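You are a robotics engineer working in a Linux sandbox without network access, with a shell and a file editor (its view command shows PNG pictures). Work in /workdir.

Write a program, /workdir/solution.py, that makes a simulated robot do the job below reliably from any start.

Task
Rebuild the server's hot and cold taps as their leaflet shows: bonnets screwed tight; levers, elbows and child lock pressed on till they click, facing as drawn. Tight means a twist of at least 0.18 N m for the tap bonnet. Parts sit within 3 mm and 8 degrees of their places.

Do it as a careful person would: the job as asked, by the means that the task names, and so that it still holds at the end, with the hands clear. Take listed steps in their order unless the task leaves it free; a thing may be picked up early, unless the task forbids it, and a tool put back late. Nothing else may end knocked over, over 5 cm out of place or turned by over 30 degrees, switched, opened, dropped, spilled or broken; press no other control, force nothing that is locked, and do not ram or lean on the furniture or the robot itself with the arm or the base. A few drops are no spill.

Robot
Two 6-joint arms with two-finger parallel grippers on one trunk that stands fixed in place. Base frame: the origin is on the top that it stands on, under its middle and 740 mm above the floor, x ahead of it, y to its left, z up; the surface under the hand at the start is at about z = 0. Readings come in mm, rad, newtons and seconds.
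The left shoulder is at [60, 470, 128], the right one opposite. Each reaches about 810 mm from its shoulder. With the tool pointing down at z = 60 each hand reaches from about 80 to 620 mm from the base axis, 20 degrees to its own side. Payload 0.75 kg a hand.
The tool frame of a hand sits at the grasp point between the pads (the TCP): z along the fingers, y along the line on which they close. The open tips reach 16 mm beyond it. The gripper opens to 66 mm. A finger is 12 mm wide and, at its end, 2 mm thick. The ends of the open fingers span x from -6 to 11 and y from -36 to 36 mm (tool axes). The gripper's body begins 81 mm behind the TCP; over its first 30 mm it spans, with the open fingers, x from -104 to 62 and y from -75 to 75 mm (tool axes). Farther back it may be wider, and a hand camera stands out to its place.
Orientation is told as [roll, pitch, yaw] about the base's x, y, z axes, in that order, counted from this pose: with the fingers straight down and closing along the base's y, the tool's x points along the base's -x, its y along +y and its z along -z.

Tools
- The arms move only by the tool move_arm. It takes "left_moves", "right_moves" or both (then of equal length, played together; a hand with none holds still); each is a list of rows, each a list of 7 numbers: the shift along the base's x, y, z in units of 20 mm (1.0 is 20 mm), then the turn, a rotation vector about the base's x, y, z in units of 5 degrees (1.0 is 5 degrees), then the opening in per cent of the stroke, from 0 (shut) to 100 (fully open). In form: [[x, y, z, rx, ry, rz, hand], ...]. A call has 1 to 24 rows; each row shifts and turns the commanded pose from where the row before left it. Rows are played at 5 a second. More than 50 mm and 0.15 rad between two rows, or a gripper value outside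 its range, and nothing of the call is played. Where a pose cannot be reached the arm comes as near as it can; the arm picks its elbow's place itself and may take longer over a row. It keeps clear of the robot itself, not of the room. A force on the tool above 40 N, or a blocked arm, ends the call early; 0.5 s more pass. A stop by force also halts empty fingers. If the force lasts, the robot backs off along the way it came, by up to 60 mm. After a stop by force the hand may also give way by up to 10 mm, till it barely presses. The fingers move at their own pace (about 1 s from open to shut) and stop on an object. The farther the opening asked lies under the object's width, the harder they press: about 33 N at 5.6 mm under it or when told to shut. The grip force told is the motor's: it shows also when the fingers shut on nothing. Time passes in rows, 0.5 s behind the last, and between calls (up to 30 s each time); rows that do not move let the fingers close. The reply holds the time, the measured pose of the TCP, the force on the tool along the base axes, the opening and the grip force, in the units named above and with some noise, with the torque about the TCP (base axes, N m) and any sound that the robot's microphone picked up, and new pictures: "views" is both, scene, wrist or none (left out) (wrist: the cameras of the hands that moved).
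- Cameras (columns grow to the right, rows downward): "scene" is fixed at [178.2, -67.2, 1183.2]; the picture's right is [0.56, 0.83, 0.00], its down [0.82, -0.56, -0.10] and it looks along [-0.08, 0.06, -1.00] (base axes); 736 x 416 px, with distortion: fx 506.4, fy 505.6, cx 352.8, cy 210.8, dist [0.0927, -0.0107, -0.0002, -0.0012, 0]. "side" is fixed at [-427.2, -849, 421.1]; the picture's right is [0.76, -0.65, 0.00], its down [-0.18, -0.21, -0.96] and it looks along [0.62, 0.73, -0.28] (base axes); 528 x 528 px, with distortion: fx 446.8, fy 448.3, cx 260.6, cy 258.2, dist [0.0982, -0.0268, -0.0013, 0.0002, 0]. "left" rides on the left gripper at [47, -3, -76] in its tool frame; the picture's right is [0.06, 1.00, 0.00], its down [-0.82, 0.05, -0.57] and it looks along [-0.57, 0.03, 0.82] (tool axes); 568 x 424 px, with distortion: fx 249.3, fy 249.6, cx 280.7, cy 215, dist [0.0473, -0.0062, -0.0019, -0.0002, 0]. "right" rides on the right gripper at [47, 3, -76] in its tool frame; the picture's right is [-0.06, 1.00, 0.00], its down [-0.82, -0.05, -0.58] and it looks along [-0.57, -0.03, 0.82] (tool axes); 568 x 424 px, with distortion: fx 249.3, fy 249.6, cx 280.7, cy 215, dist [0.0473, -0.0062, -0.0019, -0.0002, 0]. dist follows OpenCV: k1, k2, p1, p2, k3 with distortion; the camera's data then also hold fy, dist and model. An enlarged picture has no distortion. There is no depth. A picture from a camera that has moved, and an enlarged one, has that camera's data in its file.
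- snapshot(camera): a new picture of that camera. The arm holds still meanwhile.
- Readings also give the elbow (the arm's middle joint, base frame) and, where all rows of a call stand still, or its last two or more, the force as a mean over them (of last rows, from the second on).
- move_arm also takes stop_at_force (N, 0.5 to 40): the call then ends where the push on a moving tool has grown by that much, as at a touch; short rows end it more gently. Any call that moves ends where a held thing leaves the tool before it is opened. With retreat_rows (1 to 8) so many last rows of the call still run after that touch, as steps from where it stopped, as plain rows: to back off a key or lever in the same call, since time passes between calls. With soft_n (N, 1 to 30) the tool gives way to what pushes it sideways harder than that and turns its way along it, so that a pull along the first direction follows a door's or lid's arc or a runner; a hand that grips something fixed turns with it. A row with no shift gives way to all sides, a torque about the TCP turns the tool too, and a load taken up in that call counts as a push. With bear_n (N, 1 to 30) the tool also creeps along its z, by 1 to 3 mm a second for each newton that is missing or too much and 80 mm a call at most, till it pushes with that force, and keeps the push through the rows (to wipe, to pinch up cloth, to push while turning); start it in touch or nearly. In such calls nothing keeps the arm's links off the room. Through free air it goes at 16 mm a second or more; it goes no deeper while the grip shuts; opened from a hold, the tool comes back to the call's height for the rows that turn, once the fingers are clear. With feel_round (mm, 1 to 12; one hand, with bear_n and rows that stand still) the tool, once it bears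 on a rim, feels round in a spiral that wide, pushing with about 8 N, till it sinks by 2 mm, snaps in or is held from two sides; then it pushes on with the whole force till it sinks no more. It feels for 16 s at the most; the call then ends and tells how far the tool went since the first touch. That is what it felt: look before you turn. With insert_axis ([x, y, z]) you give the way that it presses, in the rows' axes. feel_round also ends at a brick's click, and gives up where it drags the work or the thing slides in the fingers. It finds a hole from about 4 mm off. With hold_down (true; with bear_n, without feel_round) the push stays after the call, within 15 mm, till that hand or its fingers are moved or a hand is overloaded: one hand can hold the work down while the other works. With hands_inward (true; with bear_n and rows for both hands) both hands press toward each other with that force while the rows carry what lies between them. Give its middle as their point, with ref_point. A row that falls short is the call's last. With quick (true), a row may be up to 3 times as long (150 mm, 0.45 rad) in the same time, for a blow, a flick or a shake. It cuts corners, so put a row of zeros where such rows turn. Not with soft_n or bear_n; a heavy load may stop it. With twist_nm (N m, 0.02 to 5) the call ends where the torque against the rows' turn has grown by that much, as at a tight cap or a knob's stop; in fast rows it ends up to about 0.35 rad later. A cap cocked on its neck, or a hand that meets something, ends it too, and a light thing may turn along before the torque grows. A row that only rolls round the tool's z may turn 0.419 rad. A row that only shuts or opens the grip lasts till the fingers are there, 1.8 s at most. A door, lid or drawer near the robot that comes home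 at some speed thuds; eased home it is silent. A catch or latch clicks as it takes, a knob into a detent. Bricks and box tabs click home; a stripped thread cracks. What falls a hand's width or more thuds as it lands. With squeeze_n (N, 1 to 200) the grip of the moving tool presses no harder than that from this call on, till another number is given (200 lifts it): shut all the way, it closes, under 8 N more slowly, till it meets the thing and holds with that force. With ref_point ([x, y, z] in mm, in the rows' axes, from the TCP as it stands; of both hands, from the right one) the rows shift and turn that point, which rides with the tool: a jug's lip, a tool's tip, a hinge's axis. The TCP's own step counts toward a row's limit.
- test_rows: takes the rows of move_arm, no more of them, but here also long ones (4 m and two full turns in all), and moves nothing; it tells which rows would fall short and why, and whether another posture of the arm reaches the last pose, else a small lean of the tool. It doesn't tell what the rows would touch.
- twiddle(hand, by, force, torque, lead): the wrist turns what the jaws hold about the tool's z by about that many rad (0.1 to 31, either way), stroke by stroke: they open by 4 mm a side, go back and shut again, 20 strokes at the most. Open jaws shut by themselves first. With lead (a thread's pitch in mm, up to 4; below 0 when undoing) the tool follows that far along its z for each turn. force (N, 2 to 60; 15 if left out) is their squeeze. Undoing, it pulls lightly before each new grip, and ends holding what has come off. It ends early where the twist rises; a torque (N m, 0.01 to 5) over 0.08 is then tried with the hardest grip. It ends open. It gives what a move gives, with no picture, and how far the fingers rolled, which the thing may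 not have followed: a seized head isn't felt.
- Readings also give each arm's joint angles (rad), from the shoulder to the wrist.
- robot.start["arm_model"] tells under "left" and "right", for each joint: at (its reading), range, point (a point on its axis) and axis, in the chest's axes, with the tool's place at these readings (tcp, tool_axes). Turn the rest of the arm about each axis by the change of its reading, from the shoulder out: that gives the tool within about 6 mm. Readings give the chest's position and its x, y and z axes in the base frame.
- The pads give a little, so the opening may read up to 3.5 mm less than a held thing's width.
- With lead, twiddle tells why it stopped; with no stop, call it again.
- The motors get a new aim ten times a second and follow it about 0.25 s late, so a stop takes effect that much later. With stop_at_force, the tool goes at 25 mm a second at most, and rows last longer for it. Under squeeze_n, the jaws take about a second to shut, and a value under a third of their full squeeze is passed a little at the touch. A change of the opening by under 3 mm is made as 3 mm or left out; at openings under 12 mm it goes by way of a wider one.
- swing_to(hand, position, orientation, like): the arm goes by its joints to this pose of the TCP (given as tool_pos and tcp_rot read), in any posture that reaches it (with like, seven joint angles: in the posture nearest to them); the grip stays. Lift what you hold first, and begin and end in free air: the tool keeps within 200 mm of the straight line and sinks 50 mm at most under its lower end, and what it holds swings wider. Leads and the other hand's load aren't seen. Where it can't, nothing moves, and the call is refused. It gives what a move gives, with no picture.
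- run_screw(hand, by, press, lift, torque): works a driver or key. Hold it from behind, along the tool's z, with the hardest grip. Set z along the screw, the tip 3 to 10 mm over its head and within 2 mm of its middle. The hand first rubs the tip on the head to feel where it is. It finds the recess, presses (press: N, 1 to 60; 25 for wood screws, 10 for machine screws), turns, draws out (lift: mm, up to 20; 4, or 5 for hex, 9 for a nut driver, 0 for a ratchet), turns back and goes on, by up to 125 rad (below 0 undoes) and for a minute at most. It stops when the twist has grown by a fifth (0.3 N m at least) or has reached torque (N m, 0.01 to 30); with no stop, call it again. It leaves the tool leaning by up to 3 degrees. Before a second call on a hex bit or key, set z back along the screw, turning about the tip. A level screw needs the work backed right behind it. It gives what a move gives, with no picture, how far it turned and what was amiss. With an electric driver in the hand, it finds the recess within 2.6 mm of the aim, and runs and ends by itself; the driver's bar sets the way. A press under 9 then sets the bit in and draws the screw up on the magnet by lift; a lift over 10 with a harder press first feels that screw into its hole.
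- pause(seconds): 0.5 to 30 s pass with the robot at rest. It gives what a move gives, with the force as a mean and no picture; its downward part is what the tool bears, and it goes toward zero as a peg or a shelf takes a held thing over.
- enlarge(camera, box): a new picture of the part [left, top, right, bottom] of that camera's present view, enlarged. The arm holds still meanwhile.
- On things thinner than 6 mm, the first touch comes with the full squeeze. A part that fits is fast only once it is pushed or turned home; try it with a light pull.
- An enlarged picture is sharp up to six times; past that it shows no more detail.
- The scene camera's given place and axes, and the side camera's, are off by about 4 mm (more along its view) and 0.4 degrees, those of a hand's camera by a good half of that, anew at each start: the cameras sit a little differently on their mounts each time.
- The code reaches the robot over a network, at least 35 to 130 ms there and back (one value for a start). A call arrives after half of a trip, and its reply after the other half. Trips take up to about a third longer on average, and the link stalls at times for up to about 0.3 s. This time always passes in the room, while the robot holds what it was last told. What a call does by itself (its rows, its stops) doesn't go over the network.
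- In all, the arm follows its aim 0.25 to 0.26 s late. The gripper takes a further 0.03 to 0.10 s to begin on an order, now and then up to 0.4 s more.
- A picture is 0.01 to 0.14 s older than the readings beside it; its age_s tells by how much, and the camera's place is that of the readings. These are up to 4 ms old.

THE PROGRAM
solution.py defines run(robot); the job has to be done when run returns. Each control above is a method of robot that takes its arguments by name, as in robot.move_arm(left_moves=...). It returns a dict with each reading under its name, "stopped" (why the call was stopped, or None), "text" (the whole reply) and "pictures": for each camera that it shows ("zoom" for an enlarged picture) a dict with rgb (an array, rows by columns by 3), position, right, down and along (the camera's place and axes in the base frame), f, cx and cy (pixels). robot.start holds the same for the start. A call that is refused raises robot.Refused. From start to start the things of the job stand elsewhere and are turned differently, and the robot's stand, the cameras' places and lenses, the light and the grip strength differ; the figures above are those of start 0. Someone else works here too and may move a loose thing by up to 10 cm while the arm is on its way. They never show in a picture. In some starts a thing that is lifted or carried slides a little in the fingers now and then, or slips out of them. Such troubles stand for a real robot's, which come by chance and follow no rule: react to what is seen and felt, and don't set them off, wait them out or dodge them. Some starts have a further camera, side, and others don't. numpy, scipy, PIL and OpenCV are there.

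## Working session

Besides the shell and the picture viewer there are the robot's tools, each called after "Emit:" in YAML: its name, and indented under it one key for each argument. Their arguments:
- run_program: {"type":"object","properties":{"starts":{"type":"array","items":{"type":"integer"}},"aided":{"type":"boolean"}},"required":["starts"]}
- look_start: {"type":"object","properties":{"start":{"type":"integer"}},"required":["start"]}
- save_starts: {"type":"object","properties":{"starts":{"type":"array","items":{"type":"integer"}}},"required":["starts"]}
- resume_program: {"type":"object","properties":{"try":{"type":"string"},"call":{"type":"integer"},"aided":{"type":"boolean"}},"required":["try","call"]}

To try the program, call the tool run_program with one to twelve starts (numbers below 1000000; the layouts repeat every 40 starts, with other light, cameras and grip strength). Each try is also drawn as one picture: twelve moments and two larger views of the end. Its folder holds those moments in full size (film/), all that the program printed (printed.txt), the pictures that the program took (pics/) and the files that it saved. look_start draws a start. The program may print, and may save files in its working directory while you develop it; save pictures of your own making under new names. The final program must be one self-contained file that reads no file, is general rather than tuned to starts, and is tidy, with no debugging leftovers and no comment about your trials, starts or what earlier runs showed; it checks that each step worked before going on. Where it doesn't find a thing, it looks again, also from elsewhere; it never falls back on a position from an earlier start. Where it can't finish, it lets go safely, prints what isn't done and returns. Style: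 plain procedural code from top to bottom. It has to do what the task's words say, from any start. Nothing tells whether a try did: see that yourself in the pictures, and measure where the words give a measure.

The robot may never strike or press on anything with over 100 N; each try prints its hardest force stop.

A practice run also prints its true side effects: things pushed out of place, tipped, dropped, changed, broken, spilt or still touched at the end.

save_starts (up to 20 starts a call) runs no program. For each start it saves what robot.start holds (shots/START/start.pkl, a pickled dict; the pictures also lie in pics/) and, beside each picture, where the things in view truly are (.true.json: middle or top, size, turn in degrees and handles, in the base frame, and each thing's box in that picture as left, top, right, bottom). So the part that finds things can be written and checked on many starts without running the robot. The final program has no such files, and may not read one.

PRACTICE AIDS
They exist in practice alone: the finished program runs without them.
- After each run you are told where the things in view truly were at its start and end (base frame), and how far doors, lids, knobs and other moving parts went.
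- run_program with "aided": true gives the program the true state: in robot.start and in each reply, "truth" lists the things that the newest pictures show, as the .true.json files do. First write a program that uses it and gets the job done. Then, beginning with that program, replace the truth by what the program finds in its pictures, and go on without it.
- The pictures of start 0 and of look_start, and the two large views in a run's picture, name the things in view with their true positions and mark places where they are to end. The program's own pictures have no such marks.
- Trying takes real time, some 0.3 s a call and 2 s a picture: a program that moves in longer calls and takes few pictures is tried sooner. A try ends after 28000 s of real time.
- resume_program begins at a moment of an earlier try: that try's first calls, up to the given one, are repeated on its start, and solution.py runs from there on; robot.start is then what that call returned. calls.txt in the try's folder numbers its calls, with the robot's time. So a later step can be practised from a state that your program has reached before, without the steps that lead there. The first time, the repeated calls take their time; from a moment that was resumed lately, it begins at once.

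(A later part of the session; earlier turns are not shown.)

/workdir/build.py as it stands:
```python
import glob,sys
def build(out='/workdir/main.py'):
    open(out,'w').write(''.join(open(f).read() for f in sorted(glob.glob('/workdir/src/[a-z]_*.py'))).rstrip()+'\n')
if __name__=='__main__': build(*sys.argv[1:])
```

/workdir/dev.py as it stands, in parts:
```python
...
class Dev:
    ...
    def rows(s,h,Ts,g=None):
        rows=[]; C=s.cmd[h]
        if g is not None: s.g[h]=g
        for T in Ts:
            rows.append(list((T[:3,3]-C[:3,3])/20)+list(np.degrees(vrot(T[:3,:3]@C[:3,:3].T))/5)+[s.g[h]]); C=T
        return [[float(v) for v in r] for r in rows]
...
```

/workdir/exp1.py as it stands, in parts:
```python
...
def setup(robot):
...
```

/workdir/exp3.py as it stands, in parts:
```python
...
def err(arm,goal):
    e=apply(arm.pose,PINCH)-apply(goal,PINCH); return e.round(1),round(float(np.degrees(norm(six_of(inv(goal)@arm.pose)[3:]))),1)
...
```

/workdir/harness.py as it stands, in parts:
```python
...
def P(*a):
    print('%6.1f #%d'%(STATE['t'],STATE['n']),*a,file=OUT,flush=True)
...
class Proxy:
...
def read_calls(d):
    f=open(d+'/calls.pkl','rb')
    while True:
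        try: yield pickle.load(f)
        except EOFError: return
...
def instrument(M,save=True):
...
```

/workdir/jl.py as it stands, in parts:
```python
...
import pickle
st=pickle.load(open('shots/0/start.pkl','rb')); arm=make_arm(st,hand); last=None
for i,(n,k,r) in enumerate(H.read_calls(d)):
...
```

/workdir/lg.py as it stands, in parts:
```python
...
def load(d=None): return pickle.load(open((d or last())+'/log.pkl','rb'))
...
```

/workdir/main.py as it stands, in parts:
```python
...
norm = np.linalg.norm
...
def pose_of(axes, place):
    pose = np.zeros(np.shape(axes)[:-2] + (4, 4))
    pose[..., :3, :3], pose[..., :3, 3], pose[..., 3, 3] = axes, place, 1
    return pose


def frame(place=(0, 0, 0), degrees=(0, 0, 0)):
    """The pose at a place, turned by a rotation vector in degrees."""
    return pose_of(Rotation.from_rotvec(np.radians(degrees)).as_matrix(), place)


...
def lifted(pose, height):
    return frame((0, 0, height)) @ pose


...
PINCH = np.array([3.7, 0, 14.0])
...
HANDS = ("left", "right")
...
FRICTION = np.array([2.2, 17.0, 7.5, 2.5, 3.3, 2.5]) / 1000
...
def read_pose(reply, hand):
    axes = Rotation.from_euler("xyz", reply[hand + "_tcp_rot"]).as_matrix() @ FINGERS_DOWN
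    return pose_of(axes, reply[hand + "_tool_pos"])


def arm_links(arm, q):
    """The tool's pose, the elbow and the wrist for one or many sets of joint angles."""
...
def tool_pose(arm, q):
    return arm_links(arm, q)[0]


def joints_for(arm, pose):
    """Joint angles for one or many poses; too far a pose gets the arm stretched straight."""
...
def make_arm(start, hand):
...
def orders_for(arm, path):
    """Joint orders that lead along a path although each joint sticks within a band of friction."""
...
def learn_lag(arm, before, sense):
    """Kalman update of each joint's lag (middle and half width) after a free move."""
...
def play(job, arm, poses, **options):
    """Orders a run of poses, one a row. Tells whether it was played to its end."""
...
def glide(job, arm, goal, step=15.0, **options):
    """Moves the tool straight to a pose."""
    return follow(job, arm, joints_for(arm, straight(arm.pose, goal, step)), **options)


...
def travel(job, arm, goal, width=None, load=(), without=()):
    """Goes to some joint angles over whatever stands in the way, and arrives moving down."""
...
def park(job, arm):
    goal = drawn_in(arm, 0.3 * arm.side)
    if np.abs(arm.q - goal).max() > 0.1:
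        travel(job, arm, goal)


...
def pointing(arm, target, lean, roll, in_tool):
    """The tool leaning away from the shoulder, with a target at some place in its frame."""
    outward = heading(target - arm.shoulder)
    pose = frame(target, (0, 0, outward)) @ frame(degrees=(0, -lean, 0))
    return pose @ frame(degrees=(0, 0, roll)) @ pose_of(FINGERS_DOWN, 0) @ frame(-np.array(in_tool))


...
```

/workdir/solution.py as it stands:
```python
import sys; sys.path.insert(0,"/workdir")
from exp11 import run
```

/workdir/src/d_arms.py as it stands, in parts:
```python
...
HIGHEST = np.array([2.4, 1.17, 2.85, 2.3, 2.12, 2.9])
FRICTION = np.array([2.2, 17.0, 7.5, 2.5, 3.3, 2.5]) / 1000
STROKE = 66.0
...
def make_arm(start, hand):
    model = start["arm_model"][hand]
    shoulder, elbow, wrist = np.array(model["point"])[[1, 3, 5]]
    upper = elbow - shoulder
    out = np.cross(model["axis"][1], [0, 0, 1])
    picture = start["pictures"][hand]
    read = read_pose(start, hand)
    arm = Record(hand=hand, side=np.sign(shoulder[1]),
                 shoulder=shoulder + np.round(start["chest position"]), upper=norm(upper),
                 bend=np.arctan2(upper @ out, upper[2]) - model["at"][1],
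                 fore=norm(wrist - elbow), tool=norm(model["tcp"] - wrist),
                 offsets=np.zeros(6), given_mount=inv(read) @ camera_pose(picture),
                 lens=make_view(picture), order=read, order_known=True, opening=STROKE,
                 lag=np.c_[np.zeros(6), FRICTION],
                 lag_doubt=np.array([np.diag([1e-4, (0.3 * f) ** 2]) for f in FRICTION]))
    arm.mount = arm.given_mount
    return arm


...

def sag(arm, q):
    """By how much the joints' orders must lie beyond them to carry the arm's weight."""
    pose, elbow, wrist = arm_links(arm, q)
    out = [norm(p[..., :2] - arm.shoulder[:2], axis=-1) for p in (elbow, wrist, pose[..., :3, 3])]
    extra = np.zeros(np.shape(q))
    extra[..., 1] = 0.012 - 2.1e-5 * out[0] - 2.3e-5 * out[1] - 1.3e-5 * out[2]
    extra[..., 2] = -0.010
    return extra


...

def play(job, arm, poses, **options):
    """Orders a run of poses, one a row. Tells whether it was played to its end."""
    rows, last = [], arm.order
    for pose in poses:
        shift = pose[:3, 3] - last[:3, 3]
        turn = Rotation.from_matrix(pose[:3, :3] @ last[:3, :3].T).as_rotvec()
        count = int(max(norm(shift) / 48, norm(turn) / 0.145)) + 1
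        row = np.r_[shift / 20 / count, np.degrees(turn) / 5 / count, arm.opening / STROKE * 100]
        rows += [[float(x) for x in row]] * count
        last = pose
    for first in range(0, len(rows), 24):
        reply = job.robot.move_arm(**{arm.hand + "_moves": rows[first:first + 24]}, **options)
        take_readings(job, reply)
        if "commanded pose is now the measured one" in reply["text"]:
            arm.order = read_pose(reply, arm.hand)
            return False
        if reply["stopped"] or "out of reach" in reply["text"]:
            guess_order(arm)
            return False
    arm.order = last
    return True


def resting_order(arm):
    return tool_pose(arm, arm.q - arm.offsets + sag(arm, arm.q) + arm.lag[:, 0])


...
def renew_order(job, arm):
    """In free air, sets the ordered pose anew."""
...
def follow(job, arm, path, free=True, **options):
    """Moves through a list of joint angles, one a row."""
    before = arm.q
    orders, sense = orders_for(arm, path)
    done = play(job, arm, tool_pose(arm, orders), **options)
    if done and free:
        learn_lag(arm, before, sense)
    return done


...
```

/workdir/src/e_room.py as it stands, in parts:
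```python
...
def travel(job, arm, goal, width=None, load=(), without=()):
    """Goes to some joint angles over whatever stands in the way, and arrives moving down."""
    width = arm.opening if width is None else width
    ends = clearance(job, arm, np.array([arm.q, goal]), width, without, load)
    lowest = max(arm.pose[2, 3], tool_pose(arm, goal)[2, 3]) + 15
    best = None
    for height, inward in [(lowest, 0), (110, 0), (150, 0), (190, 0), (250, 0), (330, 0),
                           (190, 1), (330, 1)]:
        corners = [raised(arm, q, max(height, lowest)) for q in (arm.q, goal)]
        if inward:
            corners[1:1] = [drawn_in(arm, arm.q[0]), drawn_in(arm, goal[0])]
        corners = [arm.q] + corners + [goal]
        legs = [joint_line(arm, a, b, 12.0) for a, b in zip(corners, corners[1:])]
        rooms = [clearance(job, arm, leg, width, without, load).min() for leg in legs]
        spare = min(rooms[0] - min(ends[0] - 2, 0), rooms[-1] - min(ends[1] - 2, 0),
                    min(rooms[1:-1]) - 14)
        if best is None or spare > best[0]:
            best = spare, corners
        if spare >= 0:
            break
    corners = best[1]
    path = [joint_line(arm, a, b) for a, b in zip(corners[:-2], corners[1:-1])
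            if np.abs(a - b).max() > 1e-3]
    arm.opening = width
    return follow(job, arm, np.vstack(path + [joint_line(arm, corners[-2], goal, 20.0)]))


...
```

```bash
cd /workdir && cut -c1-220 runs/016_start0/out.txt | sed -n 1,48p
```

```text
   0.0 #0   fit1 other q0.98 n 186 d [-1.8  1.7 -0.5] [-0.1  0.   0.2] at [-1.8  1.6 -0.5]
   0.0 #0   fit2 other q0.98 n 186 d [ 1.6 -1.7 -1.9] [-0. -0.  0.] at [ 1.6 -1.7 -1.9]
   0.0 #0   fit3 unit q0.78 n 895 d [0.3 1.6 0. ] [ 0.  -0.  -0.4] at [190.4  38.7   0. ]
  12.6 #5 still [-0.   0.  -0.3] [ 0.   0.2  0.8 -0.  -0.9  0. ]
  14.7 #6 still [-0.2   0.01 -0.5 ] [-0.5  0.7  0.7  0.  -0.4 -0.5]
  15.6 #7 still [-0.03  0.09 -0.2 ] [ 1.1 -0.2  0.9 -2.  -0.7  1.4]
  17.7 #8 still [-0.11  0.33 -0.39] [ 0.   0.5  0.7  0.   0.8 -0. ]
  17.7 #8 lag [[0.4, -3.1, -2.2, 1.3, 4.1, -0.5], [2.2, 14.4, 7.8, 1.7, 3.3, 1.2]]
  18.5 #9 centred [-0.7 -0.3  0.7 -0.  -0.4 -0.7]
  19.3 #10 still [ 0.1 -0.1  0.1] [ 0.2  0.4 -0.8  0.   0.5  0.1]
  21.4 #11 still [ 0.1 -0.1  0.3] [ 0.2  0.2 -1.4  0.   1.1  0.1]
  22.3 #12 still [ 0.  -0.   0.1] [ 0.  -0.1 -0.3  0.   0.3 -0. ]
  24.4 #13 still [ 0.01  0.07 -0.01] [ 0.1 -1.6  2.2 -0.  -2.6  0.1]
  25.2 #14 nudge [3, 4] want [0.35 0.82 0.01] err [-0.02 -0.16  0.  ] dq [0.  0.  0.  2.8 3.1 0. ] e [-0.3  1.1 -1.5  0.2  1.3 -0.8]
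  26.1 #15 nudge [3, 4] want [-1.3   0.9   0.04] err [-0.33 -0.35  0.29] dq [ 0.   0.   0.  -4.4  6.   0. ] e [ 0.8  1.3 -2.7 -3.6  2.5  2. ]
  26.9 #16 nudge [3, 4] want [-0.54  0.58  0.03] err [ 0.44 -0.58  0.07] dq [ 0.   0.   0.  -1.5  3.4  0. ] e [-0.2 -0.2 -0.1  1.5 -3.1 -0.2]
  27.7 #17 nudge [3, 4] want [ 0.29  0.03 -0.  ] err [ 0.13 -0.79  0.09] dq [ 0.   0.   0.   1.4 -0.3  0. ] e [ 0.4 -0.7  0.7 -1.4 -4.6  0.4]
  28.5 #18 nudge [3, 4] want [-0.74 -0.16  0.01] err [ 0.52 -0.14  0.09] dq [ 0.   0.   0.  -3.5  0.4  0. ] e [-0.2  0.7 -1.3  2.5  0.2 -0.1]
  29.4 #19 nudge [3, 4] want [ 0.6   0.04 -0.01] err [-0.59 -0.07  0.1 ] dq [ 0.   0.   0.   2.7 -0.7  0. ] e [ 0.  -1.4  1.6 -2.7 -1.4  0. ]
  30.2 #20 nudge [3, 4] want [-0.78 -0.26  0.01] err [0.46 0.05 0.09] dq [ 0.   0.   0.  -3.9  0.1  0. ] e [ 0.1  0.3 -0.7  1.9  0.4  1.4]
  31.0 #21 nudge [3, 4] want [-0.28  1.29  0.04] err [ 0.39 -0.56 -0.03] dq [0.  0.  0.  0.8 6.1 0. ] e [-0.2 -0.8  1.1  1.3 -4.5 -0.5]
  32.2 #22 nudge [1] want [ 0.07 -0.21 -5.  ] err [-0.22 -0.13  0.15] dq [ 0.  12.4  0.   0.   0.   0. ] e [-0.7 -0.2 -0.3  0.   0.  -0.7]
  33.5 #23 nudge [1] want [ 0.05 -0.15 -5.  ] err [ 0.51 -0.99  0.92] dq [ 0.  12.4  0.   0.   0.   0. ] e [ 0.9 -2.2 -0.3 -1.  -4.9  0.1]
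  34.8 #24 nudge [1] want [ 0.03 -0.1  -5.  ] err [ 0.45 -1.06  1.31] dq [ 0.  12.3  0.   0.   0.   0. ] e [ 0.2 -3.7  0.5  0.  -6.1  0.3]
  36.0 #25 nudge [1] want [ 0.02 -0.06 -5.  ] err [ 0.15 -0.65  1.13] dq [ 0.  12.3  0.   0.   0.   0. ] e [-0.2 -2.4 -0.7  0.1 -2.2  0.8]
  37.3 #26 nudge [1] want [-0.22  0.63 19.99] err [-0.71 -0.48 -0.57] dq [  0.  -49.1   0.    0.    0.    0. ] e [-0.3  1.9 -0.6 -3.3 -0.1 -0.8]
  38.9 #27 nudge [1] want [  0.15  -0.45 -11.01] err [ 0.36 -0.9   0.78] dq [ 0.  27.1  0.   0.   0.   0. ] e [ 0.1 -3.   1.4  0.1 -6.5  0.2]
  40.6 #28 nudge [1] want [  0.06  -0.19 -11.  ] err [-0.09 -0.93  0.79] dq [ 0. 27.  0.  0.  0.  0.] e [ 0.  -1.3 -1.1 -1.9 -2.6  1.4]
  45.7 #31 still [ 0.2  0.1 -0.4] [ 0.4  0.1  1.2 -0.2 -1.3  0.5]
  47.8 #32 still [ 0.11  0.12 -0.5 ] [-0.1  0.7  0.3  1.1  0.  -0.6]
  48.6 #33 still [ 0.  -0.  -0.2] [ 0.   0.1  0.6 -0.  -0.6  0. ]
  50.8 #34 still [ 0.09  0.03 -0.5 ] [ 0.2  1.8 -1.8 -0.1  2.   0.2]
  50.8 #34 lag [[1.0, 5.6, -7.0, 3.5, 10.0, -3.0], [2.2, 10.8, 7.8, 1.2, 3.3, 1.2]]
  51.6 #35 centred [ 0.1 -1.1  2.2 -0.1  1.9  0.1]
  52.4 #36 still [0.  0.  0.1] [ 0.  -0.  -0.3  0.   0.3 -0. ]
  54.5 #37 still [ 0.1 -0.2  0.3] [ 0.   0.8 -2.4 -0.   1.6  0. ]
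  55.4 #38 still [ 0.  -0.1  0.1] [-0.1  0.3 -0.9  0.   0.6 -0.1]
  57.5 #39 still [ 0.2 -0.   0.3] [ 0.4  0.3 -1.5 -0.1  1.2  0.4]
  58.3 #40 nudge [3, 4] want [-2.71 -1.89  0.21] err [ 0.22  0.48 -0.21] dq [  0.    0.    0.  -16.4  -2.7   0. ] e [ 0.4 -0.   0.4  1.   1.3  0.5]
  59.1 #41 nudge [3, 4] want [-0.42  0.21 -0.11] err [ 0.1  -0.43 -0.19] dq [ 0.   0.   0.  -1.4  1.8  0. ] e [-0.   0.3  0.6 -0.4 -2.7 -0.3]
  60.0 #42 nudge [3, 4] want [ 2.11 -1.11  0.6 ] err [-0.35  1.23 -0.5 ] dq [ 0.   0.   0.   7.1 -9.4  0. ] e [-1.  -0.6  1.4  4.1  4.6 -2.4]
  60.8 #43 nudge [3, 4] want [2.04 0.65 0.09] err [-1.41 -0.43  0.11] dq [ 0.   0.   0.  10.7 -1.4  0. ] e [ 0.3  0.3 -1.1 -8.2  2.3  1.2]
  61.6 #44 nudge [3, 4] want [-0.51 -1.65  0.43] err [ 0.71 -0.18  0.28] dq [ 0.   0.   0.  -5.9 -6.2  0. ] e [ 0.2  0.4 -1.2  2.2 -0.9 -0.2]
  62.5 #45 nudge [3, 4] want [ 0.11 -1.23  0.39] err [-0.21  0.79 -0.29] dq [ 0.   0.   0.  -2.2 -5.7  0. ] e [-0.1 -0.2  0.5  1.1  3.4  0.3]
  63.3 #46 nudge [3, 4] want [-0.07 -0.94  0.28] err [ 0.17  0.84 -0.18] dq [ 0.   0.   0.  -2.4 -4.1  0. ] e [ 0.1  0.5 -1.2  2.4  4.7  0.1]
  64.1 #47 nudge [3, 4] want [0.1  0.04 0.  ] err [ 0.34 -1.    0.1 ] dq [ 0.   0.   0.   0.5 -0.   0. ] e [-0.1  0.2  0.4 -0.5 -5.6  0. ]
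  65.4 #48 nudge [1] want [ 0.03 -0.07 -5.  ] err [-0.33  0.12 -1.61] dq [0.  8.8 0.  0.  0.  0. ] e [ 0.4  2.   1.3 -2.4 -0.1  1.3]
  66.6 #49 nudge [1] want [ 0.01 -0.02 -5.  ] err [-0.18  0.98 -1.41] dq [0.  8.8 0.  0.  0.  0. ] e [ 0.5 -0.9  5.5 -0.2 -1.4  0.6]
```

```bash
cd /workdir && cat > exp12.py <<'E'
from exp3 import *
def reapproach(job,arm,goal,rows,mode):
    q=joints_for(arm,goal); lead=q-joints_for(arm,lifted(goal,5))
    small=np.abs(lead)<2*FRICTION*[1,.25,.3,1,1,1]
    if not hasattr(arm,'sgn'): arm.sgn=np.where(q>arm.q,1,-1)
    lead=np.where(small,arm.sgn*np.array([4,6,6,6,6,6])/1000,lead)
    path=q-lead*np.r_[1,np.linspace(1,0,rows+1)][:,None]
    orders,sense=orders_for(arm,path)
    play(job,arm,tool_pose(arm,orders))
    if mode: arm.lag[:,0]+=mode*(q-arm.q)
    else: learn_lag(arm,path[0],sense)
    return q
def run(robot):
    S=int(os.getcwd().split('start')[-1]); V=S//40
    robot=H.Proxy(robot); H.instrument(M); H.STATE['quiet']=1; job=setup(robot); rng=np.random.default_rng(1)
    for arm in job.arms: park(job,arm)
    arm=job.arms[0]; E=[]
    for k in range(14):
        tgt=np.array([(192,88,150),(300,-40,150),(232,350,120),(380,250,130)][k%4])+rng.normal(0,10,3); lean=(0,20,0,0)[k%4]
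        T=pointing(arm,tgt,lean,rng.uniform(-40,40),PINCH); travel(job,arm,joints_for(arm,lifted(T,25))); T=frame(np.r_[rng.normal(0,1.5,2),0])@T; glide(job,arm,lifted(T,12),6); T=frame(np.r_[rng.normal(0,.5,2),0])@T; glide(job,arm,T,4)
        e=[err(arm,T)[0]]; arm.__dict__.pop('sgn',None)
        for i in range(4):
            if V==3: glide(job,arm,T,6)
            else: q=reapproach(job,arm,T,*[(2,0),(2,.7),(4,.7)][V])
            e.append(err(arm,T)[0])
        play(job,arm,[arm.order]); e.append(err(arm,T)[0]); E.append(e); P(k,np.array(e).tolist())
    E=np.array(E); P('RMS lateral',np.sqrt((E[...,:2]**2).sum(2).mean(0)),'z',np.sqrt((E[...,2]**2).mean(0)),'max',norm(E[...,:2],axis=2).max(0))
E
sed -i 's/exp11/exp12/' solution.py
```

```text
(no output)
```

Emit:
run_program:
  starts: [0,40,80,120]

```text
start 0: the program ran to its end; ended at 172 s after 114 calls; force stops 0; side effects: none; picture: runs/021_start0/film.png
truly, at the start (base frame, mm): valve cup middle [96.0, 118.0, 10.0], turned -171.0 degrees; valve stem middle [361.0, 198.0, 26.0], turned 149.0 degrees; valve spring middle [339.0, 261.0, 8.0], turned 134.0 degrees; sealing ring middle [232.0, 350.0, 21.0], turned -78.0 degrees; valve cup middle [100.0, -5.0, 10.0], turned 144.0 degrees; valve stem middle [191.0, -127.0, 26.0], turned -122.0 degrees; valve spring middle [279.0, 195.0, 8.0], turned -139.0 degrees; sealing ring middle [286.0, -285.0, 21.0], turned -69.0 degrees; tap bonnet middle [28.0, 94.0, 12.0], turned 93.0 degrees; red tap lever middle [6.0, -300.0, 13.0], turned -27.0 degrees; inlet elbow middle [350.0, 362.0, 8.0], turned -113.0 degrees; tap bonnet middle [121.0, -113.0, 12.0], turned -75.0 degrees; blue tap lever middle [45.0, 306.0, 10.0], turned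 -4.0 degrees; inlet elbow middle [22.0, -90.0, 8.0], turned 131.0 degrees; child lock button middle [121.0, 62.0, 7.0], turned 55.0 degrees; tap parts block middle [242.0, 303.0, 10.0], turned -78.0 degrees
truly, at the end (base frame, mm): valve cup middle [96.0, 118.0, 10.0], turned -171.0 degrees; valve stem middle [361.0, 198.0, 26.0], turned 149.0 degrees; valve spring middle [339.0, 261.0, 8.0], turned 134.0 degrees; sealing ring middle [232.0, 350.0, 21.0], turned -78.0 degrees; valve cup middle [100.0, -5.0, 10.0], turned 144.0 degrees; valve stem middle [191.0, -127.0, 26.0], turned -122.0 degrees; valve spring middle [279.0, 195.0, 8.0], turned -139.0 degrees; sealing ring middle [286.0, -285.0, 21.0], turned -69.0 degrees; tap bonnet middle [28.0, 94.0, 12.0], turned 93.0 degrees; red tap lever middle [6.0, -300.0, 13.0], turned -27.0 degrees; inlet elbow middle [350.0, 362.0, 8.0], turned -113.0 degrees; tap bonnet middle [121.0, -113.0, 12.0], turned -75.0 degrees; blue tap lever middle [45.0, 306.0, 10.0], turned -4.0 degrees; inlet elbow middle [22.0, -90.0, 8.0], turned 131.0 degrees; child lock button middle [121.0, 62.0, 7.0], turned 55.0 degrees; tap parts block middle [269.0, -240.0, 10.0], turned -69.0 degrees

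start 40: the program ran to its end; ended at 167 s after 114 calls; force stops 0; side effects: none; picture: runs/021_start40/film.png
truly, at the start (base frame, mm): valve cup middle [96.0, 118.0, 10.0], turned -171.0 degrees; valve stem middle [361.0, 198.0, 26.0], turned 149.0 degrees; valve spring middle [339.0, 261.0, 8.0], turned 134.0 degrees; sealing ring middle [232.0, 350.0, 21.0], turned -78.0 degrees; valve cup middle [100.0, -5.0, 10.0], turned 144.0 degrees; valve stem middle [191.0, -127.0, 26.0], turned -122.0 degrees; valve spring middle [279.0, 195.0, 8.0], turned -139.0 degrees; sealing ring middle [286.0, -285.0, 21.0], turned -69.0 degrees; tap bonnet middle [28.0, 94.0, 12.0], turned 93.0 degrees; red tap lever middle [6.0, -300.0, 13.0], turned -27.0 degrees; inlet elbow middle [350.0, 362.0, 8.0], turned -113.0 degrees; tap bonnet middle [121.0, -113.0, 12.0], turned -75.0 degrees; blue tap lever middle [45.0, 306.0, 10.0], turned -4.0 degrees; inlet elbow middle [22.0, -90.0, 8.0], turned 131.0 degrees; child lock button middle [121.0, 62.0, 7.0], turned 55.0 degrees; tap parts block middle [269.0, -240.0, 10.0], turned -69.0 degrees
truly, at the end (base frame, mm): valve cup middle [96.0, 118.0, 10.0], turned -171.0 degrees; valve stem middle [361.0, 198.0, 26.0], turned 149.0 degrees; valve spring middle [339.0, 261.0, 8.0], turned 134.0 degrees; sealing ring middle [232.0, 350.0, 21.0], turned -78.0 degrees; valve cup middle [100.0, -5.0, 10.0], turned 144.0 degrees; valve stem middle [191.0, -127.0, 26.0], turned -122.0 degrees; valve spring middle [279.0, 195.0, 8.0], turned -139.0 degrees; sealing ring middle [286.0, -285.0, 21.0], turned -69.0 degrees; tap bonnet middle [28.0, 94.0, 12.0], turned 93.0 degrees; red tap lever middle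 [6.0, -300.0, 13.0], turned -27.0 degrees; inlet elbow middle [350.0, 362.0, 8.0], turned -113.0 degrees; tap bonnet middle [121.0, -113.0, 12.0], turned -75.0 degrees; blue tap lever middle [45.0, 306.0, 10.0], turned -4.0 degrees; inlet elbow middle [22.0, -90.0, 8.0], turned 131.0 degrees; child lock button middle [121.0, 62.0, 7.0], turned 55.0 degrees; tap parts block middle [269.0, -240.0, 10.0], turned -69.0 degrees

start 80: the program ran to its end; ended at 187 s after 114 calls; force stops 0; side effects: none; picture: runs/021_start80/film.png
truly, at the start (base frame, mm): valve cup middle [96.0, 118.0, 10.0], turned -171.0 degrees; valve stem middle [361.0, 198.0, 26.0], turned 149.0 degrees; valve spring middle [339.0, 261.0, 8.0], turned 134.0 degrees; sealing ring middle [232.0, 350.0, 21.0], turned -78.0 degrees; valve cup middle [100.0, -5.0, 10.0], turned 144.0 degrees; valve stem middle [191.0, -127.0, 26.0], turned -122.0 degrees; valve spring middle [279.0, 195.0, 8.0], turned -139.0 degrees; sealing ring middle [286.0, -285.0, 21.0], turned -69.0 degrees; tap bonnet middle [28.0, 94.0, 12.0], turned 93.0 degrees; red tap lever middle [6.0, -300.0, 13.0], turned -27.0 degrees; inlet elbow middle [350.0, 362.0, 8.0], turned -113.0 degrees; tap bonnet middle [121.0, -113.0, 12.0], turned -75.0 degrees; blue tap lever middle [45.0, 306.0, 10.0], turned -4.0 degrees; inlet elbow middle [22.0, -90.0, 8.0], turned 131.0 degrees; child lock button middle [121.0, 62.0, 7.0], turned 55.0 degrees; tap parts block middle [269.0, -240.0, 10.0], turned -69.0 degrees
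truly, at the end (base frame, mm): valve cup middle [96.0, 118.0, 10.0], turned -171.0 degrees; valve stem middle [361.0, 198.0, 26.0], turned 149.0 degrees; valve spring middle [339.0, 261.0, 8.0], turned 134.0 degrees; sealing ring middle [232.0, 350.0, 21.0], turned -78.0 degrees; valve cup middle [100.0, -5.0, 10.0], turned 144.0 degrees; valve stem middle [191.0, -127.0, 26.0], turned -122.0 degrees; valve spring middle [279.0, 195.0, 8.0], turned -139.0 degrees; sealing ring middle [286.0, -285.0, 21.0], turned -69.0 degrees; tap bonnet middle [28.0, 94.0, 12.0], turned 93.0 degrees; red tap lever middle [6.0, -300.0, 13.0], turned -27.0 degrees; inlet elbow middle [350.0, 362.0, 8.0], turned -113.0 degrees; tap bonnet middle [121.0, -113.0, 12.0], turned -75.0 degrees; blue tap lever middle [45.0, 306.0, 10.0], turned -4.0 degrees; inlet elbow middle [22.0, -90.0, 8.0], turned 131.0 degrees; child lock button middle [121.0, 62.0, 7.0], turned 55.0 degrees; tap parts block middle [269.0, -240.0, 10.0], turned -69.0 degrees

start 120: the program ran to its end; ended at 136 s after 114 calls; force stops 0; side effects: none; picture: runs/021_start120/film.png
truly, at the start (base frame, mm): valve cup middle [96.0, 118.0, 10.0], turned -171.0 degrees; valve stem middle [361.0, 198.0, 26.0], turned 149.0 degrees; valve spring middle [339.0, 261.0, 8.0], turned 134.0 degrees; sealing ring middle [232.0, 350.0, 21.0], turned -78.0 degrees; valve cup middle [100.0, -5.0, 10.0], turned 144.0 degrees; valve stem middle [191.0, -127.0, 26.0], turned -122.0 degrees; valve spring middle [279.0, 195.0, 8.0], turned -139.0 degrees; sealing ring middle [286.0, -285.0, 21.0], turned -69.0 degrees; tap bonnet middle [28.0, 94.0, 12.0], turned 93.0 degrees; red tap lever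 middle [6.0, -300.0, 13.0], turned -27.0 degrees; inlet elbow middle [350.0, 362.0, 8.0], turned -113.0 degrees; tap bonnet middle [121.0, -113.0, 12.0], turned -75.0 degrees; blue tap lever middle [45.0, 306.0, 10.0], turned -4.0 degrees; inlet elbow middle [22.0, -90.0, 8.0], turned 131.0 degrees; child lock button middle [121.0, 62.0, 7.0], turned 55.0 degrees; tap parts block middle [269.0, -240.0, 10.0], turned -69.0 degrees
truly, at the end (base frame, mm): valve cup middle [96.0, 118.0, 10.0], turned -171.0 degrees; valve stem middle [361.0, 198.0, 26.0], turned 149.0 degrees; valve spring middle [339.0, 261.0, 8.0], turned 134.0 degrees; sealing ring middle [232.0, 350.0, 21.0], turned -78.0 degrees; valve cup middle [100.0, -5.0, 10.0], turned 144.0 degrees; valve stem middle [191.0, -127.0, 26.0], turned -122.0 degrees; valve spring middle [279.0, 195.0, 8.0], turned -139.0 degrees; sealing ring middle [286.0, -285.0, 21.0], turned -69.0 degrees; tap bonnet middle [28.0, 94.0, 12.0], turned 93.0 degrees; red tap lever middle [6.0, -300.0, 13.0], turned -27.0 degrees; inlet elbow middle [350.0, 362.0, 8.0], turned -113.0 degrees; tap bonnet middle [121.0, -113.0, 12.0], turned -75.0 degrees; blue tap lever middle [45.0, 306.0, 10.0], turned -4.0 degrees; inlet elbow middle [22.0, -90.0, 8.0], turned 131.0 degrees; child lock button middle [121.0, 62.0, 7.0], turned 55.0 degrees; tap parts block middle [269.0, -240.0, 10.0], turned -69.0 degrees
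```

```bash
cd /workdir && grep RMS runs/021_*/out.txt; tail -9 runs/021_start40/out.txt | cut -c1-200
```

```text
runs/021_start0/out.txt: 172.1 #114 RMS lateral [0.91 1.02 1.08 0.91 0.72 0.79] z [3.83 1.69 1.64 1.4  1.03 1.13] max [1.62 1.88 1.68 1.4  1.43 1.68]
runs/021_start120/out.txt: 136.3 #114 RMS lateral [1.02 0.92 0.98 0.7  0.65 0.76] z [2.78 2.8  2.17 1.92 1.33 1.24] max [1.7  1.84 1.53 1.3  1.08 1.39]
runs/021_start40/out.txt: 167.1 #114 RMS lateral [0.98 1.11 0.8  0.83 0.73 0.85] z [2.96 2.44 2.3  0.58 0.75 0.78] max [1.71 1.77 1.49 1.73 1.39 1.53]
runs/021_start80/out.txt: 187.2 #114 RMS lateral [0.91 1.12 0.75 0.81 0.6  0.71] z [3.37 2.65 1.03 0.82 1.23 1.29] max [1.64 1.81 1.3  1.49 1.17 1.7 ]
  89.2 #58 6 [[-0.6, 1.0, 0.1], [1.0, 0.5, 0.4], [0.1, -0.0, 0.8], [-0.3, 0.2, -0.7], [-0.9, -0.3, -0.1], [-1.0, -0.1, -0.3]]
  99.7 #66 7 [[-0.2, 0.4, 0.2], [0.0, -0.3, -0.3], [-0.5, 0.2, 0.7], [-0.1, -0.3, -0.0], [-0.6, 0.2, 0.4], [-0.8, 0.3, -0.1]]
 111.2 #74 8 [[-0.1, -0.3, -0.4], [-0.4, 0.1, 0.2], [0.4, 0.2, -1.1], [0.6, 0.5, 0.2], [-0.2, -0.0, 0.8], [-0.3, 0.1, 0.8]]
 121.8 #82 9 [[1.7, -0.2, -5.7], [-0.4, -0.7, -5.8], [-0.8, -0.4, 0.1], [-0.0, -0.0, -0.3], [-0.5, 0.3, -0.4], [-0.6, 0.2, -0.2]]
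 134.1 #90 10 [[0.1, -0.1, 0.2], [0.5, 0.6, 1.4], [0.4, 0.7, 0.4], [0.3, 0.2, -0.3], [0.2, -0.7, 0.9], [0.1, -0.6, 0.8]]
 144.8 #98 11 [[-1.0, 0.6, 0.1], [0.3, 1.0, 0.5], [-0.7, -0.1, -0.1], [0.0, -0.0, -0.9], [-0.6, -0.9, -1.2], [-0.6, -1.1, -1.7]]
 156.1 #106 12 [[-0.8, 0.1, -1.0], [0.5, 1.4, 1.6], [-0.5, 0.8, -0.3], [1.7, 0.3, 0.1], [-0.3, 0.0, -0.7], [-0.3, 0.7, -1.0]]
 167.1 #114 13 [[-0.3, -1.1, -6.4], [0.2, 0.1, -5.4], [0.2, -0.5, -2.3], [0.3, -0.7, -0.3], [0.3, 0.4, -0.9], [0.3, 0.6, -0.7]]
 167.1 #114 RMS lateral [0.98 1.11 0.8  0.83 0.73 0.85] z [2.96 2.44 2.3  0.58 0.75 0.78] max [1.71 1.77 1.49 1.73 1.39 1.53]
```

```bash
cd /workdir && cat > lagfit.py <<'E'
import sys,glob,harness as H,numpy as np,pickle,os
from main import *
def collect(d):
    it=H.read_calls(d); st=next(it)[2]
    if 'arm_model' not in st: return []
    arms={h:make_arm(st,h) for h in HANDS}; q={h:joints_for(arms[h],read_pose(st,h)) for h in HANDS}; rows=[]
    for n,k,r in it:
        if isinstance(r,str) or 'left_tcp_rot' not in r: continue
        for h,arm in arms.items():
            qn=joints_for(arm,read_pose(r,h))
            if n=='move_arm' and h+'_moves' in k:
                O=[joints_for(arm,arm.order)]
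                for m in k[h+'_moves']:
                    m=np.array(m); arm.order=pose_of(frame(degrees=m[3:6]*5)[:3,:3]@arm.order[:3,:3],arm.order[:3,3]+m[:3]*20); O.append(joints_for(arm,arm.order))
                if 'measured one' in r['text']: arm.order=read_pose(r,h)
                elif r['stopped'] or 'out of reach' in r['text']: return rows
                else:
                    O=np.array(O); dO=np.diff(O,axis=0); s=np.sign(dO[-1])*(np.abs(dO[-1])>3e-4)
                    ok=((dO[-3:]*s)>-1e-4).all(0)&((qn-q[h])*s>.004)&(dO[-3:].sum(0)*s>.003)
                    rows.append((qn,O[-1]-qn,s*ok,dO[-1],h,len(dO)))
            elif n not in('move_arm','pause','snapshot','enlarge','test_rows'): return rows
            q[h]=qn
    return rows
if __name__=='__main__':
    D={d:collect(d) for d in sorted(glob.glob('runs/0[12]*')) if os.path.exists(d+'/calls.pkl')}
    pickle.dump(D,open('tmp/lag.pkl','wb')); print({d:len(r) for d,r in D.items()})
E
python lagfit.py
cat > t18.py <<'E'
import pickle,harness as H,numpy as np
from main import *
D=pickle.load(open('tmp/lag.pkl','rb')); st=pickle.load(open('shots/0/start.pkl','rb')); arm=make_arm(st,'left')
R=[(d,)+r for d,x in D.items() for r in x]
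q=np.array([r[1] for r in R]); L=np.array([r[2] for r in R])*1000; S=np.array([r[3] for r in R]); V=np.array([r[4] for r in R])*1000; G=np.array([r[0].split('start')[1]+r[5] for r in R])
T,e,w=arm_links(arm,q); out=np.c_[np.cos(q[:,0]),np.sin(q[:,0])]; rad=lambda p:((p[:,:2]-arm.shoulder[:2])*out).sum(1)/100
re,rw,rt=rad(e),rad(w),rad(T[:,:3,3]); rx=(T[:,:2,0]*out).sum(1); one=np.ones(len(q))
for j,F in [(0,[one]),(1,[one,re,rw,rt-rw]),(2,[one,rw-re,rt-rw,re]),(3,[one]),(4,[one,rt-rw,rx]),(5,[one])]:
    m=S[:,j]!=0; F=np.array(F).T; A=np.c_[F,F*S[:,j:j+1],np.tanh(V[:,j]/20)][m]; y=L[m,j]; W=np.ones(m.sum())
    for it in range(8):
        c=np.linalg.lstsq(A*W[:,None],y*W,rcond=None)[0]; r=y-A@c; W=1/np.sqrt(1+(r/(2*np.median(abs(r))))**2)
    print(j+1,m.sum(),c,'mad',1.48*np.median(abs(r)).round(2),'p90',np.percentile(abs(r),90).round(1))
    print('   ',{g:(round(np.median(r[(G[m]==g)&(S[m,j]>0)]),1),round(np.median(r[(G[m]==g)&(S[m,j]<0)]),1)) for g in sorted(set(G)) if min(((G[m]==g)&(S[m,j]*s>0)).sum() for s in(1,-1))>5}.__repr__().replace('np.float64',''))
E
python t18.py
```

```text
Traceback (most recent call last):
  File "/workdir/lagfit.py", line 25, in <module>
    D={d:collect(d) for d in sorted(glob.glob('runs/0[12]*')) if os.path.exists(d+'/calls.pkl')}
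         ~~~~~~~^^^
  File "/workdir/lagfit.py", line 6, in collect
    arms={h:make_arm(st,h) for h in HANDS}; q={h:joints_for(arms[h],read_pose(st,h)) for h in HANDS}; rows=[]
            ~~~~~~~~^^^^^^
  File "/workdir/main.py", line 502, in make_arm
    picture = start["pictures"][hand]
              ~~~~~~~~~~~~~~~~~^^^^^^
KeyError: 'left'
Traceback (most recent call last):
  File "/workdir/t18.py", line 3, in <module>
    D=pickle.load(open('tmp/lag.pkl','rb')); st=pickle.load(open('shots/0/start.pkl','rb')); arm=make_arm(st,'left')
                  ~~~~^^^^^^^^^^^^^^^^^^^^
FileNotFoundError: [Errno 2] No such file or directory: 'tmp/lag.pkl'
```

```bash
cd /workdir && sed -i "s/if 'arm_model' not in st: return \[\]/if 'left' not in st.get('pictures',{}): return []/" lagfit.py && python lagfit.py && python t18.py
```

```text
{'runs/010_start0': 85, 'runs/011_start0': 130, 'runs/012_start0': 23, 'runs/013_start0': 152, 'runs/013_start120': 123, 'runs/013_start40': 147, 'runs/013_start80': 157, 'runs/014_start0': 56, 'runs/014_start40': 52, 'runs/014_start80': 45, 'runs/015_start0': 75, 'runs/015_start40': 69, 'runs/016_start0': 46, 'runs/017_start0': 73, 'runs/017_start120': 69, 'runs/017_start40': 75, 'runs/017_start80': 92, 'runs/018_start0': 119, 'runs/018_start40': 105, 'runs/018_start7': 115, 'runs/019_start0': 0, 'runs/020_start0': 0, 'runs/021_start0': 114, 'runs/021_start120': 114, 'runs/021_start40': 114, 'runs/021_start80': 114}
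1 296 [0.74 2.31 2.76] mad 4.0552 p90 7.1
    {np.str_('0left'): ((-1.8), (-2.0)), np.str_('0right'): ((0.9), (-2.0)), np.str_('120left'): ((-1.8), (-2.2)), np.str_('40left'): ((0.8), (2.2)), np.str_('40right'): ((4.3), (3.1)), np.str_('80left'): ((0.8), (0.9))}
2 1046 [17.85  1.02 -6.52 -3.12  2.93 -2.76  4.35 -0.59  2.74] mad 4.588 p90 8.4
    {np.str_('0left'): ((-2.6), (-1.0)), np.str_('0right'): ((1.4), (-2.0)), np.str_('120left'): ((1.6), (3.0)), np.str_('120right'): ((2.9), (-1.1)), np.str_('40left'): ((0.2), (1.0)), np.str_('40right'): ((4.1), (0.9)), np.str_('7left'): ((2.0), (4.1)), np.str_('7right'): ((14.1), (1.9)), np.str_('80left'): ((-0.5), (0.2)), np.str_('80right'): ((4.6), (-1.5))}
3 1127 [-17.59   4.67  -4.04  -5.98   0.13   1.61  -1.37   0.     5.64] mad 5.9792 p90 10.6
    {np.str_('0left'): ((0.5), (1.3)), np.str_('0right'): ((5.0), (4.2)), np.str_('120left'): ((-5.4), (-3.1)), np.str_('40left'): ((-2.0), (-3.1)), np.str_('40right'): ((1.6), (-3.2)), np.str_('7left'): ((-2.6), (0.3)), np.str_('7right'): ((1.5), (-4.4)), np.str_('80left'): ((0.9), (2.1))}
4 370 [1.87 1.95 0.95] mad 5.254 p90 8.9
    {np.str_('0left'): ((0.6), (1.8)), np.str_('0right'): ((-4.1), (-3.8)), np.str_('120left'): ((5.6), (3.2)), np.str_('40left'): ((-0.6), (-1.2)), np.str_('7right'): ((-5.7), (-3.9)), np.str_('80left'): ((-1.5), (-0.3))}
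5 1210 [11.48 -1.74  7.53 -3.63 -6.13 -2.01  8.66] mad 6.216 p90 11.7
    {np.str_('0left'): ((-1.6), (-1.0)), np.str_('0right'): ((-1.9), (-0.3)), np.str_('120left'): ((2.2), (2.3)), np.str_('40left'): ((3.4), (2.5)), np.str_('40right'): ((-0.8), (-0.3)), np.str_('7left'): ((2.7), (-6.0)), np.str_('7right'): ((9.5), (-0.2)), np.str_('80left'): ((0.5), (-0.7))}
6 517 [0.79 1.43 2.77] mad 5.698 p90 9.6
    {np.str_('0left'): ((-1.6), (-1.8)), np.str_('0right'): ((2.3), (1.0)), np.str_('120left'): ((0.2), (0.7)), np.str_('40left'): ((0.9), (0.8)), np.str_('40right'): ((0.7), (1.5)), np.str_('7left'): ((-6.5), (-5.5)), np.str_('7right'): ((9.5), (1.4)), np.str_('80left'): ((1.7), (1.3))}
```

```bash
cd /workdir && cat > t19.py <<'E'
import pickle,harness as H,numpy as np
from main import *
D=pickle.load(open('tmp/lag.pkl','rb')); st=pickle.load(open('shots/0/start.pkl','rb')); arms={h:make_arm(st,h) for h in HANDS}
R=[(d,)+r for d,x in D.items() for r in x if r[2].any()]
# for a few runs print residual trend in J1/J4/J6 over time
for run in ('runs/021_start0','runs/018_start7'):
    for r in [r for r in R if r[0]==run and r[5]=='left'][::2][:40]:
        print(r[1].round(2),np.where(r[3]!=0,r[2]*1000,np.nan).round(0),r[3].astype(int),(r[4]*1000).round(0),r[6])
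    print()
    break
E
python t19.py
```

```text
[ 0.3  -0.42  1.79 -0.    1.76 -0.  ] [nan nan nan nan -5. nan] [ 0  0  0  0 -1  0] [  0.  -8.  43.   0. -35.   0.] 7
[-1.22  0.15  1.55  0.    1.45 -0.62] [nan  7. -2. -7. -1. nan] [ 0  1  1 -1 -1  0] [ -0.   1.  13.  -3. -17.   2.] 2
[-1.22  0.15  1.58  0.    1.41 -0.63] [nan nan nan nan nan  8.] [ 0  0  0  0  0 -1] [ 2. -3.  7. -3. -8. -3.] 4
[-1.21  0.15  1.59  0.    1.41 -0.62] [nan nan -6. nan  4.  6.] [ 0  0  1  0 -1 -1] [ 2. -3.  7. -3. -8. -3.] 4
[-1.12  0.51  1.09 -0.    1.22 -0.05] [ -3.   4. -10.   5.   6.  -3.] [-1  1  1  1 -1 -1] [-1.  5.  7.  1. -8. -2.] 5
[-1.12  0.49  1.12 -0.    1.19 -0.05] [ nan -34.  nan  nan  nan  nan] [ 0 -1  0  0  0  0] [ 2. -3.  8.  3. -8. -3.] 4
[-1.12  0.49  1.13 -0.    1.18 -0.05] [ 2. nan -8. nan nan nan] [1 0 1 0 0 0] [ 2. -3.  8.  3. -8. -3.] 4
[-0.62 -0.45  2.25 -0.    1.34  0.33] [nan nan  5. nan nan nan] [0 0 1 0 0 0] [ -0.  10.  37.  -0. -47.  -0.] 14
[-0.62 -0.42  2.33 -0.    1.23  0.34] [ nan  16.  -0.  nan  -3. -19.] [ 0  1  1  0 -1  1] [  1.   5.   7.  -1. -12.   2.] 4
[-0.62 -0.42  2.33 -0.    1.22  0.33] [nan nan  1. nan -1. nan] [ 0  0  1  0 -1  0] [ -2.   3.   6.   3. -10.  -3.] 4
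[-0.62 -0.41  2.33 -0.    1.23  0.33] [nan 10. nan nan nan nan] [0 1 0 0 0 0] [ -2.   3.   6.   3. -10.  -3.] 4
[-0.69  0.1   1.7   0.01  1.35  0.3 ] [nan  4.  4. nan -3. nan] [ 0  1  1  0 -1  0] [  2.   3.  16.   1. -17.   3.] 2
[-0.69  0.11  1.73 -0.    1.31  0.31] [nan nan -3. nan nan nan] [0 0 1 0 0 0] [ 2.  3.  6.  3. -8.  3.] 4
[-0.68  0.11  1.72  0.    1.31  0.32] [nan nan -6.  9. nan -4.] [0 0 1 1 0 1] [ 2.  3.  6.  3. -8.  3.] 4
[-1.24  0.11  1.62  0.    1.41  0.63] [nan  5.  1. nan -5. nan] [ 0  1  1  0 -1  0] [ -0.   2.  10.   0. -12.   0.] 3
[-1.24  0.11  1.62 -0.01  1.4   0.64] [-4. nan nan 12. -6. nan] [ 1  0  0 -1 -1  0] [ 2. -3.  7. -3. -8. -3.] 4
[-1.16  0.47  1.05  0.01  1.24 -0.47] [nan nan nan nan 13. nan] [ 0  0  0  0 -1  0] [ -0. -37.  73.  -0. -53.   0.] 12
[-1.15  0.5   1.11 -0.01  1.18 -0.47] [ nan  nan -17.  nan  14.  nan] [ 0  0  1  0 -1  0] [ -3.  -3.  15.  -1. -17.   2.] 2
[-1.15  0.5   1.11 -0.    1.18 -0.47] [nan nan -4. nan  3. nan] [ 0  0  1  0 -1  0] [-2. -3.  8.  3. -8. -3.] 4
[-1.15  0.5   1.11 -0.    1.18 -0.47] [nan nan nan nan nan -2.] [ 0  0  0  0  0 -1] [-2. -3.  8.  3. -8. -3.] 4
[-0.56 -0.45  2.27 -0.    1.31  0.43] [nan 13.  0.  9. -6. nan] [ 0  1  1  1 -1  0] [  0.   5.  12.   2. -21.   0.] 3
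[-0.57 -0.43  2.3   0.    1.27  0.42] [ nan  13.  nan  nan  nan -12.] [ 0  1  0  0  0 -1] [-2.  3.  7.  3. -9. -3.] 4
[-0.57 -0.43  2.3   0.    1.27  0.42] [nan nan nan  9. nan nan] [0 0 0 1 0 0] [-2.  3.  7.  3. -9. -3.] 4
[-0.6   0.15  1.63  0.01  1.36  0.3 ] [nan 15. nan nan nan nan] [0 1 0 0 0 0] [ -0.   9.  55.   0. -54.  -0.] 7
[-0.59  0.18  1.67 -0.01  1.3   0.32] [nan nan -5. nan  1.  1.] [ 0  0  1  0 -1  1] [  1.   0.  10.  -0. -11.   2.] 4
[-0.6   0.18  1.67  0.    1.3   0.31] [-2. nan nan  7. nan -6.] [-1  0  0  1  0 -1] [-2. -3.  6.  3. -8. -3.] 4
[-1.24  0.18  1.5  -0.    1.46 -0.43] [ 2. nan -1.  1.  2.  1.] [ 1  0  1 -1 -1  1] [  0.  -0.  15.  -4. -13.   1.] 3
[-1.24  0.19  1.53 -0.    1.42 -0.42] [nan nan nan nan nan  4.] [0 0 0 0 0 1] [-2.  3.  7. -3. -8.  3.] 4
[-1.14  0.43  1.1   0.    1.24 -0.24] [nan nan nan nan  3. nan] [ 0  0  0  0 -1  0] [ -0. -36.  71.  -0. -52.   0.] 7
[-1.14  0.47  1.16 -0.    1.18 -0.24] [nan nan  2. nan -4. nan] [ 0  0  1  0 -1  0] [  0. -38.  33.   4. -35.  -1.] 1
[-1.14  0.46  1.17  0.01  1.16 -0.24] [-3. nan -4.  2. nan -8.] [-1  0  1  1  0 -1] [-2. -3.  8.  3. -8. -3.] 4
[-0.58 -0.43  2.28  0.01  1.29 -0.46] [nan nan  1. nan nan nan] [0 0 1 0 0 0] [  0.  15.  53.  -0. -68.   0.] 14
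[-0.57 -0.4   2.34 -0.    1.2  -0.45] [nan 12.  2. nan -2. nan] [ 0  1  1  0 -1  0] [  1.   4.  10.  -0. -15.   1.] 3
[-0.59  0.13  1.58 -0.    1.43  0.14] [nan  1. nan nan nan nan] [0 1 0 0 0 0] [  0.   6.  58.  -0. -55.   0.] 9
[-0.59  0.14  1.64 -0.    1.36  0.14] [nan  3.  2. nan  1. nan] [ 0  1  1  0 -1  0] [ -0.   4.   7.   0. -13.  -1.] 3
[-0.59  0.14  1.65  0.    1.35  0.13] [-4. nan nan  6. nan -5.] [-1  0  0  1  0 -1] [-2.  3.  6.  3. -8. -3.] 4
[-1.24  0.18  1.57 -0.    1.4  -0.21] [nan  1.  2.  3. -1.  4.] [ 0  1  1 -1 -1  1] [  0.   2.  12.  -1. -14.   2.] 3
[-1.24  0.17  1.61 -0.    1.35 -0.21] [ nan -27.  -6.   5.   4.  nan] [ 0 -1  1 -1 -1  0] [-2. -3.  6. -3. -8. -3.] 4
[-1.24  0.17  1.61  0.    1.36 -0.22] [ nan -27.  -3.  nan   4.   2.] [ 0 -1  1  0 -1 -1] [-2. -3.  6. -3. -8. -3.] 4
[-1.1   0.52  1.1  -0.    1.18 -0.68] [  7.   2. -10.  nan  11.  nan] [ 1  1  1  0 -1  0] [ 2.  6.  7. -1. -9.  1.] 5
```

```bash
cd /workdir && python - <<'E'
s=open('src/d_arms.py').read()
a=s.index('def sag(arm, q):'); b=s.index('def play(job')
s=s[:a]+'''def drag(arm, q):
    """How far the joints' orders lie beyond them: a part for weight, and a part for friction."""
    pose, elbow, wrist = arm_links(arm, q)
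    elbow, wrist, tool = (norm(p[..., :2] - arm.shoulder[:2], axis=-1)
                          for p in (elbow, wrist, pose[..., :3, 3]))
    elbow = elbow * np.sign(q[..., 1] + arm.bend)
    weight, friction = np.zeros(np.shape(q)), np.zeros(np.shape(q)) + FRICTION
    weight[..., 1] = 0.018 + 1e-5 * elbow - 3.4e-5 * wrist - 3.1e-5 * tool
    weight[..., 2] = -0.004 - 6e-5 * elbow - 4e-5 * (tool - wrist)
    friction[..., 1] += 4.3e-5 * wrist - 2.7e-5 * elbow
    return weight + arm.lag, friction


def orders_for(arm, path):
    """Joint orders that lead along a path although each joint sticks within a band of friction."""
    orders = []
    order, rest = joints_for(arm, arm.order), arm.q.copy()
    sense = np.zeros(6)
    for q, weight, friction in zip(path, *drag(arm, np.array(path))):
        moves = np.abs(q - rest) > FRICTION / 8
        sense = np.where(moves, np.sign(q - rest), sense)
        rest = np.where(moves, q, rest)
        order = np.where(sense != 0, q - arm.offsets + weight + sense * friction, order)
        orders.append(order)
    return np.array(orders), sense


'''+s[b:]
s=s.replace('''lag=np.c_[np.zeros(6), FRICTION],
                 lag_doubt=np.array([np.diag([1e-4, (0.3 * f) ** 2]) for f in FRICTION]))''','lag=np.zeros(6))')
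s=s.replace('order_known=True, opening=STROKE','order_known=False, opening=STROKE')
s=s.replace('FRICTION = np.array([2.2, 17.0, 7.5, 2.5, 3.3, 2.5]) / 1000','FRICTION = np.array([2.7, 4.5, 7.5, 2.7, 3.5, 2.7]) / 1000\nGAIN=.6')
s=s.replace('arm.q - arm.offsets + sag(arm, arm.q) + arm.lag[:, 0]','arm.q - arm.offsets + drag(arm, arm.q)[0]')
s=s.replace('''    before = arm.q
    orders, sense = orders_for(arm, path)
    done = play(job, arm, tool_pose(arm, orders), **options)
    if done and free:
        learn_lag(arm, before, sense)
''','''    orders, sense = orders_for(arm, path)
    done = play(job, arm, tool_pose(arm, orders), **options)
    if done and free:
        arm.lag = np.clip(arm.lag + GAIN * np.abs(sense) * (path[-1] - arm.q), -0.03, 0.03)
''')
open('src/d_arms.py','w').write(s)
s=open('src/e_room.py').read()
s=s.replace('''    width = arm.opening if width is None else width
''','''    width = arm.opening if width is None else width
    if not arm.order_known:
        renew_order(job, arm)
''')
open('src/e_room.py','w').write(s)
E
python build.py
cat > exp12.py <<'E'
from exp3 import *
def run(robot):
    S=int(os.getcwd().split('start')[-1]); V=S//40
    robot=H.Proxy(robot); H.instrument(M); H.STATE['quiet']=1; job=setup(robot); rng=np.random.default_rng(1)
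    for arm in job.arms: park(job,arm)
    arm=job.arms[0]
    for gain,fs in [((.3,1),(.6,1),(.9,1)),((.6,.8),(.6,1.2),(.3,1.2))][V]:
      M.GAIN=gain; M.FRICTION=np.array([2.7, 4.5, 7.5, 2.7, 3.5, 2.7])/1000*fs; E=[]; rng=np.random.default_rng(1)
      for k in range(16):
        tgt=np.array([(192,88,150),(300,-40,150),(232,350,120),(380,250,130)][k%4])+rng.normal(0,10,3); lean=(0,20,0,0)[k%4]
        T=pointing(arm,tgt,lean,rng.uniform(-40,40),PINCH); travel(job,arm,joints_for(arm,lifted(T,25))); e=[err(arm,lifted(T,25))[0]]
        T=frame(np.r_[rng.normal(0,1.5,2),0])@T; glide(job,arm,lifted(T,12),6); e.append(err(arm,lifted(T,12))[0]); T=frame(np.r_[rng.normal(0,.5,2),0])@T; glide(job,arm,T,4)
        e.append(err(arm,T)[0])
        for i in range(3):
            follow(job,arm,joints_for(arm,np.array([T,T]))); e.append(err(arm,T)[0])
        E.append(e); P(k,np.array(e).tolist(),(arm.lag*1000).round(0))
      E=np.array(E); P('RMS',gain,fs,'lateral',np.sqrt((E[...,:2]**2).sum(2).mean(0)),'z',np.sqrt((E[...,2]**2).mean(0)),'max',norm(E[...,:2],axis=2).max(0))
E
```

```text
(no output)
```

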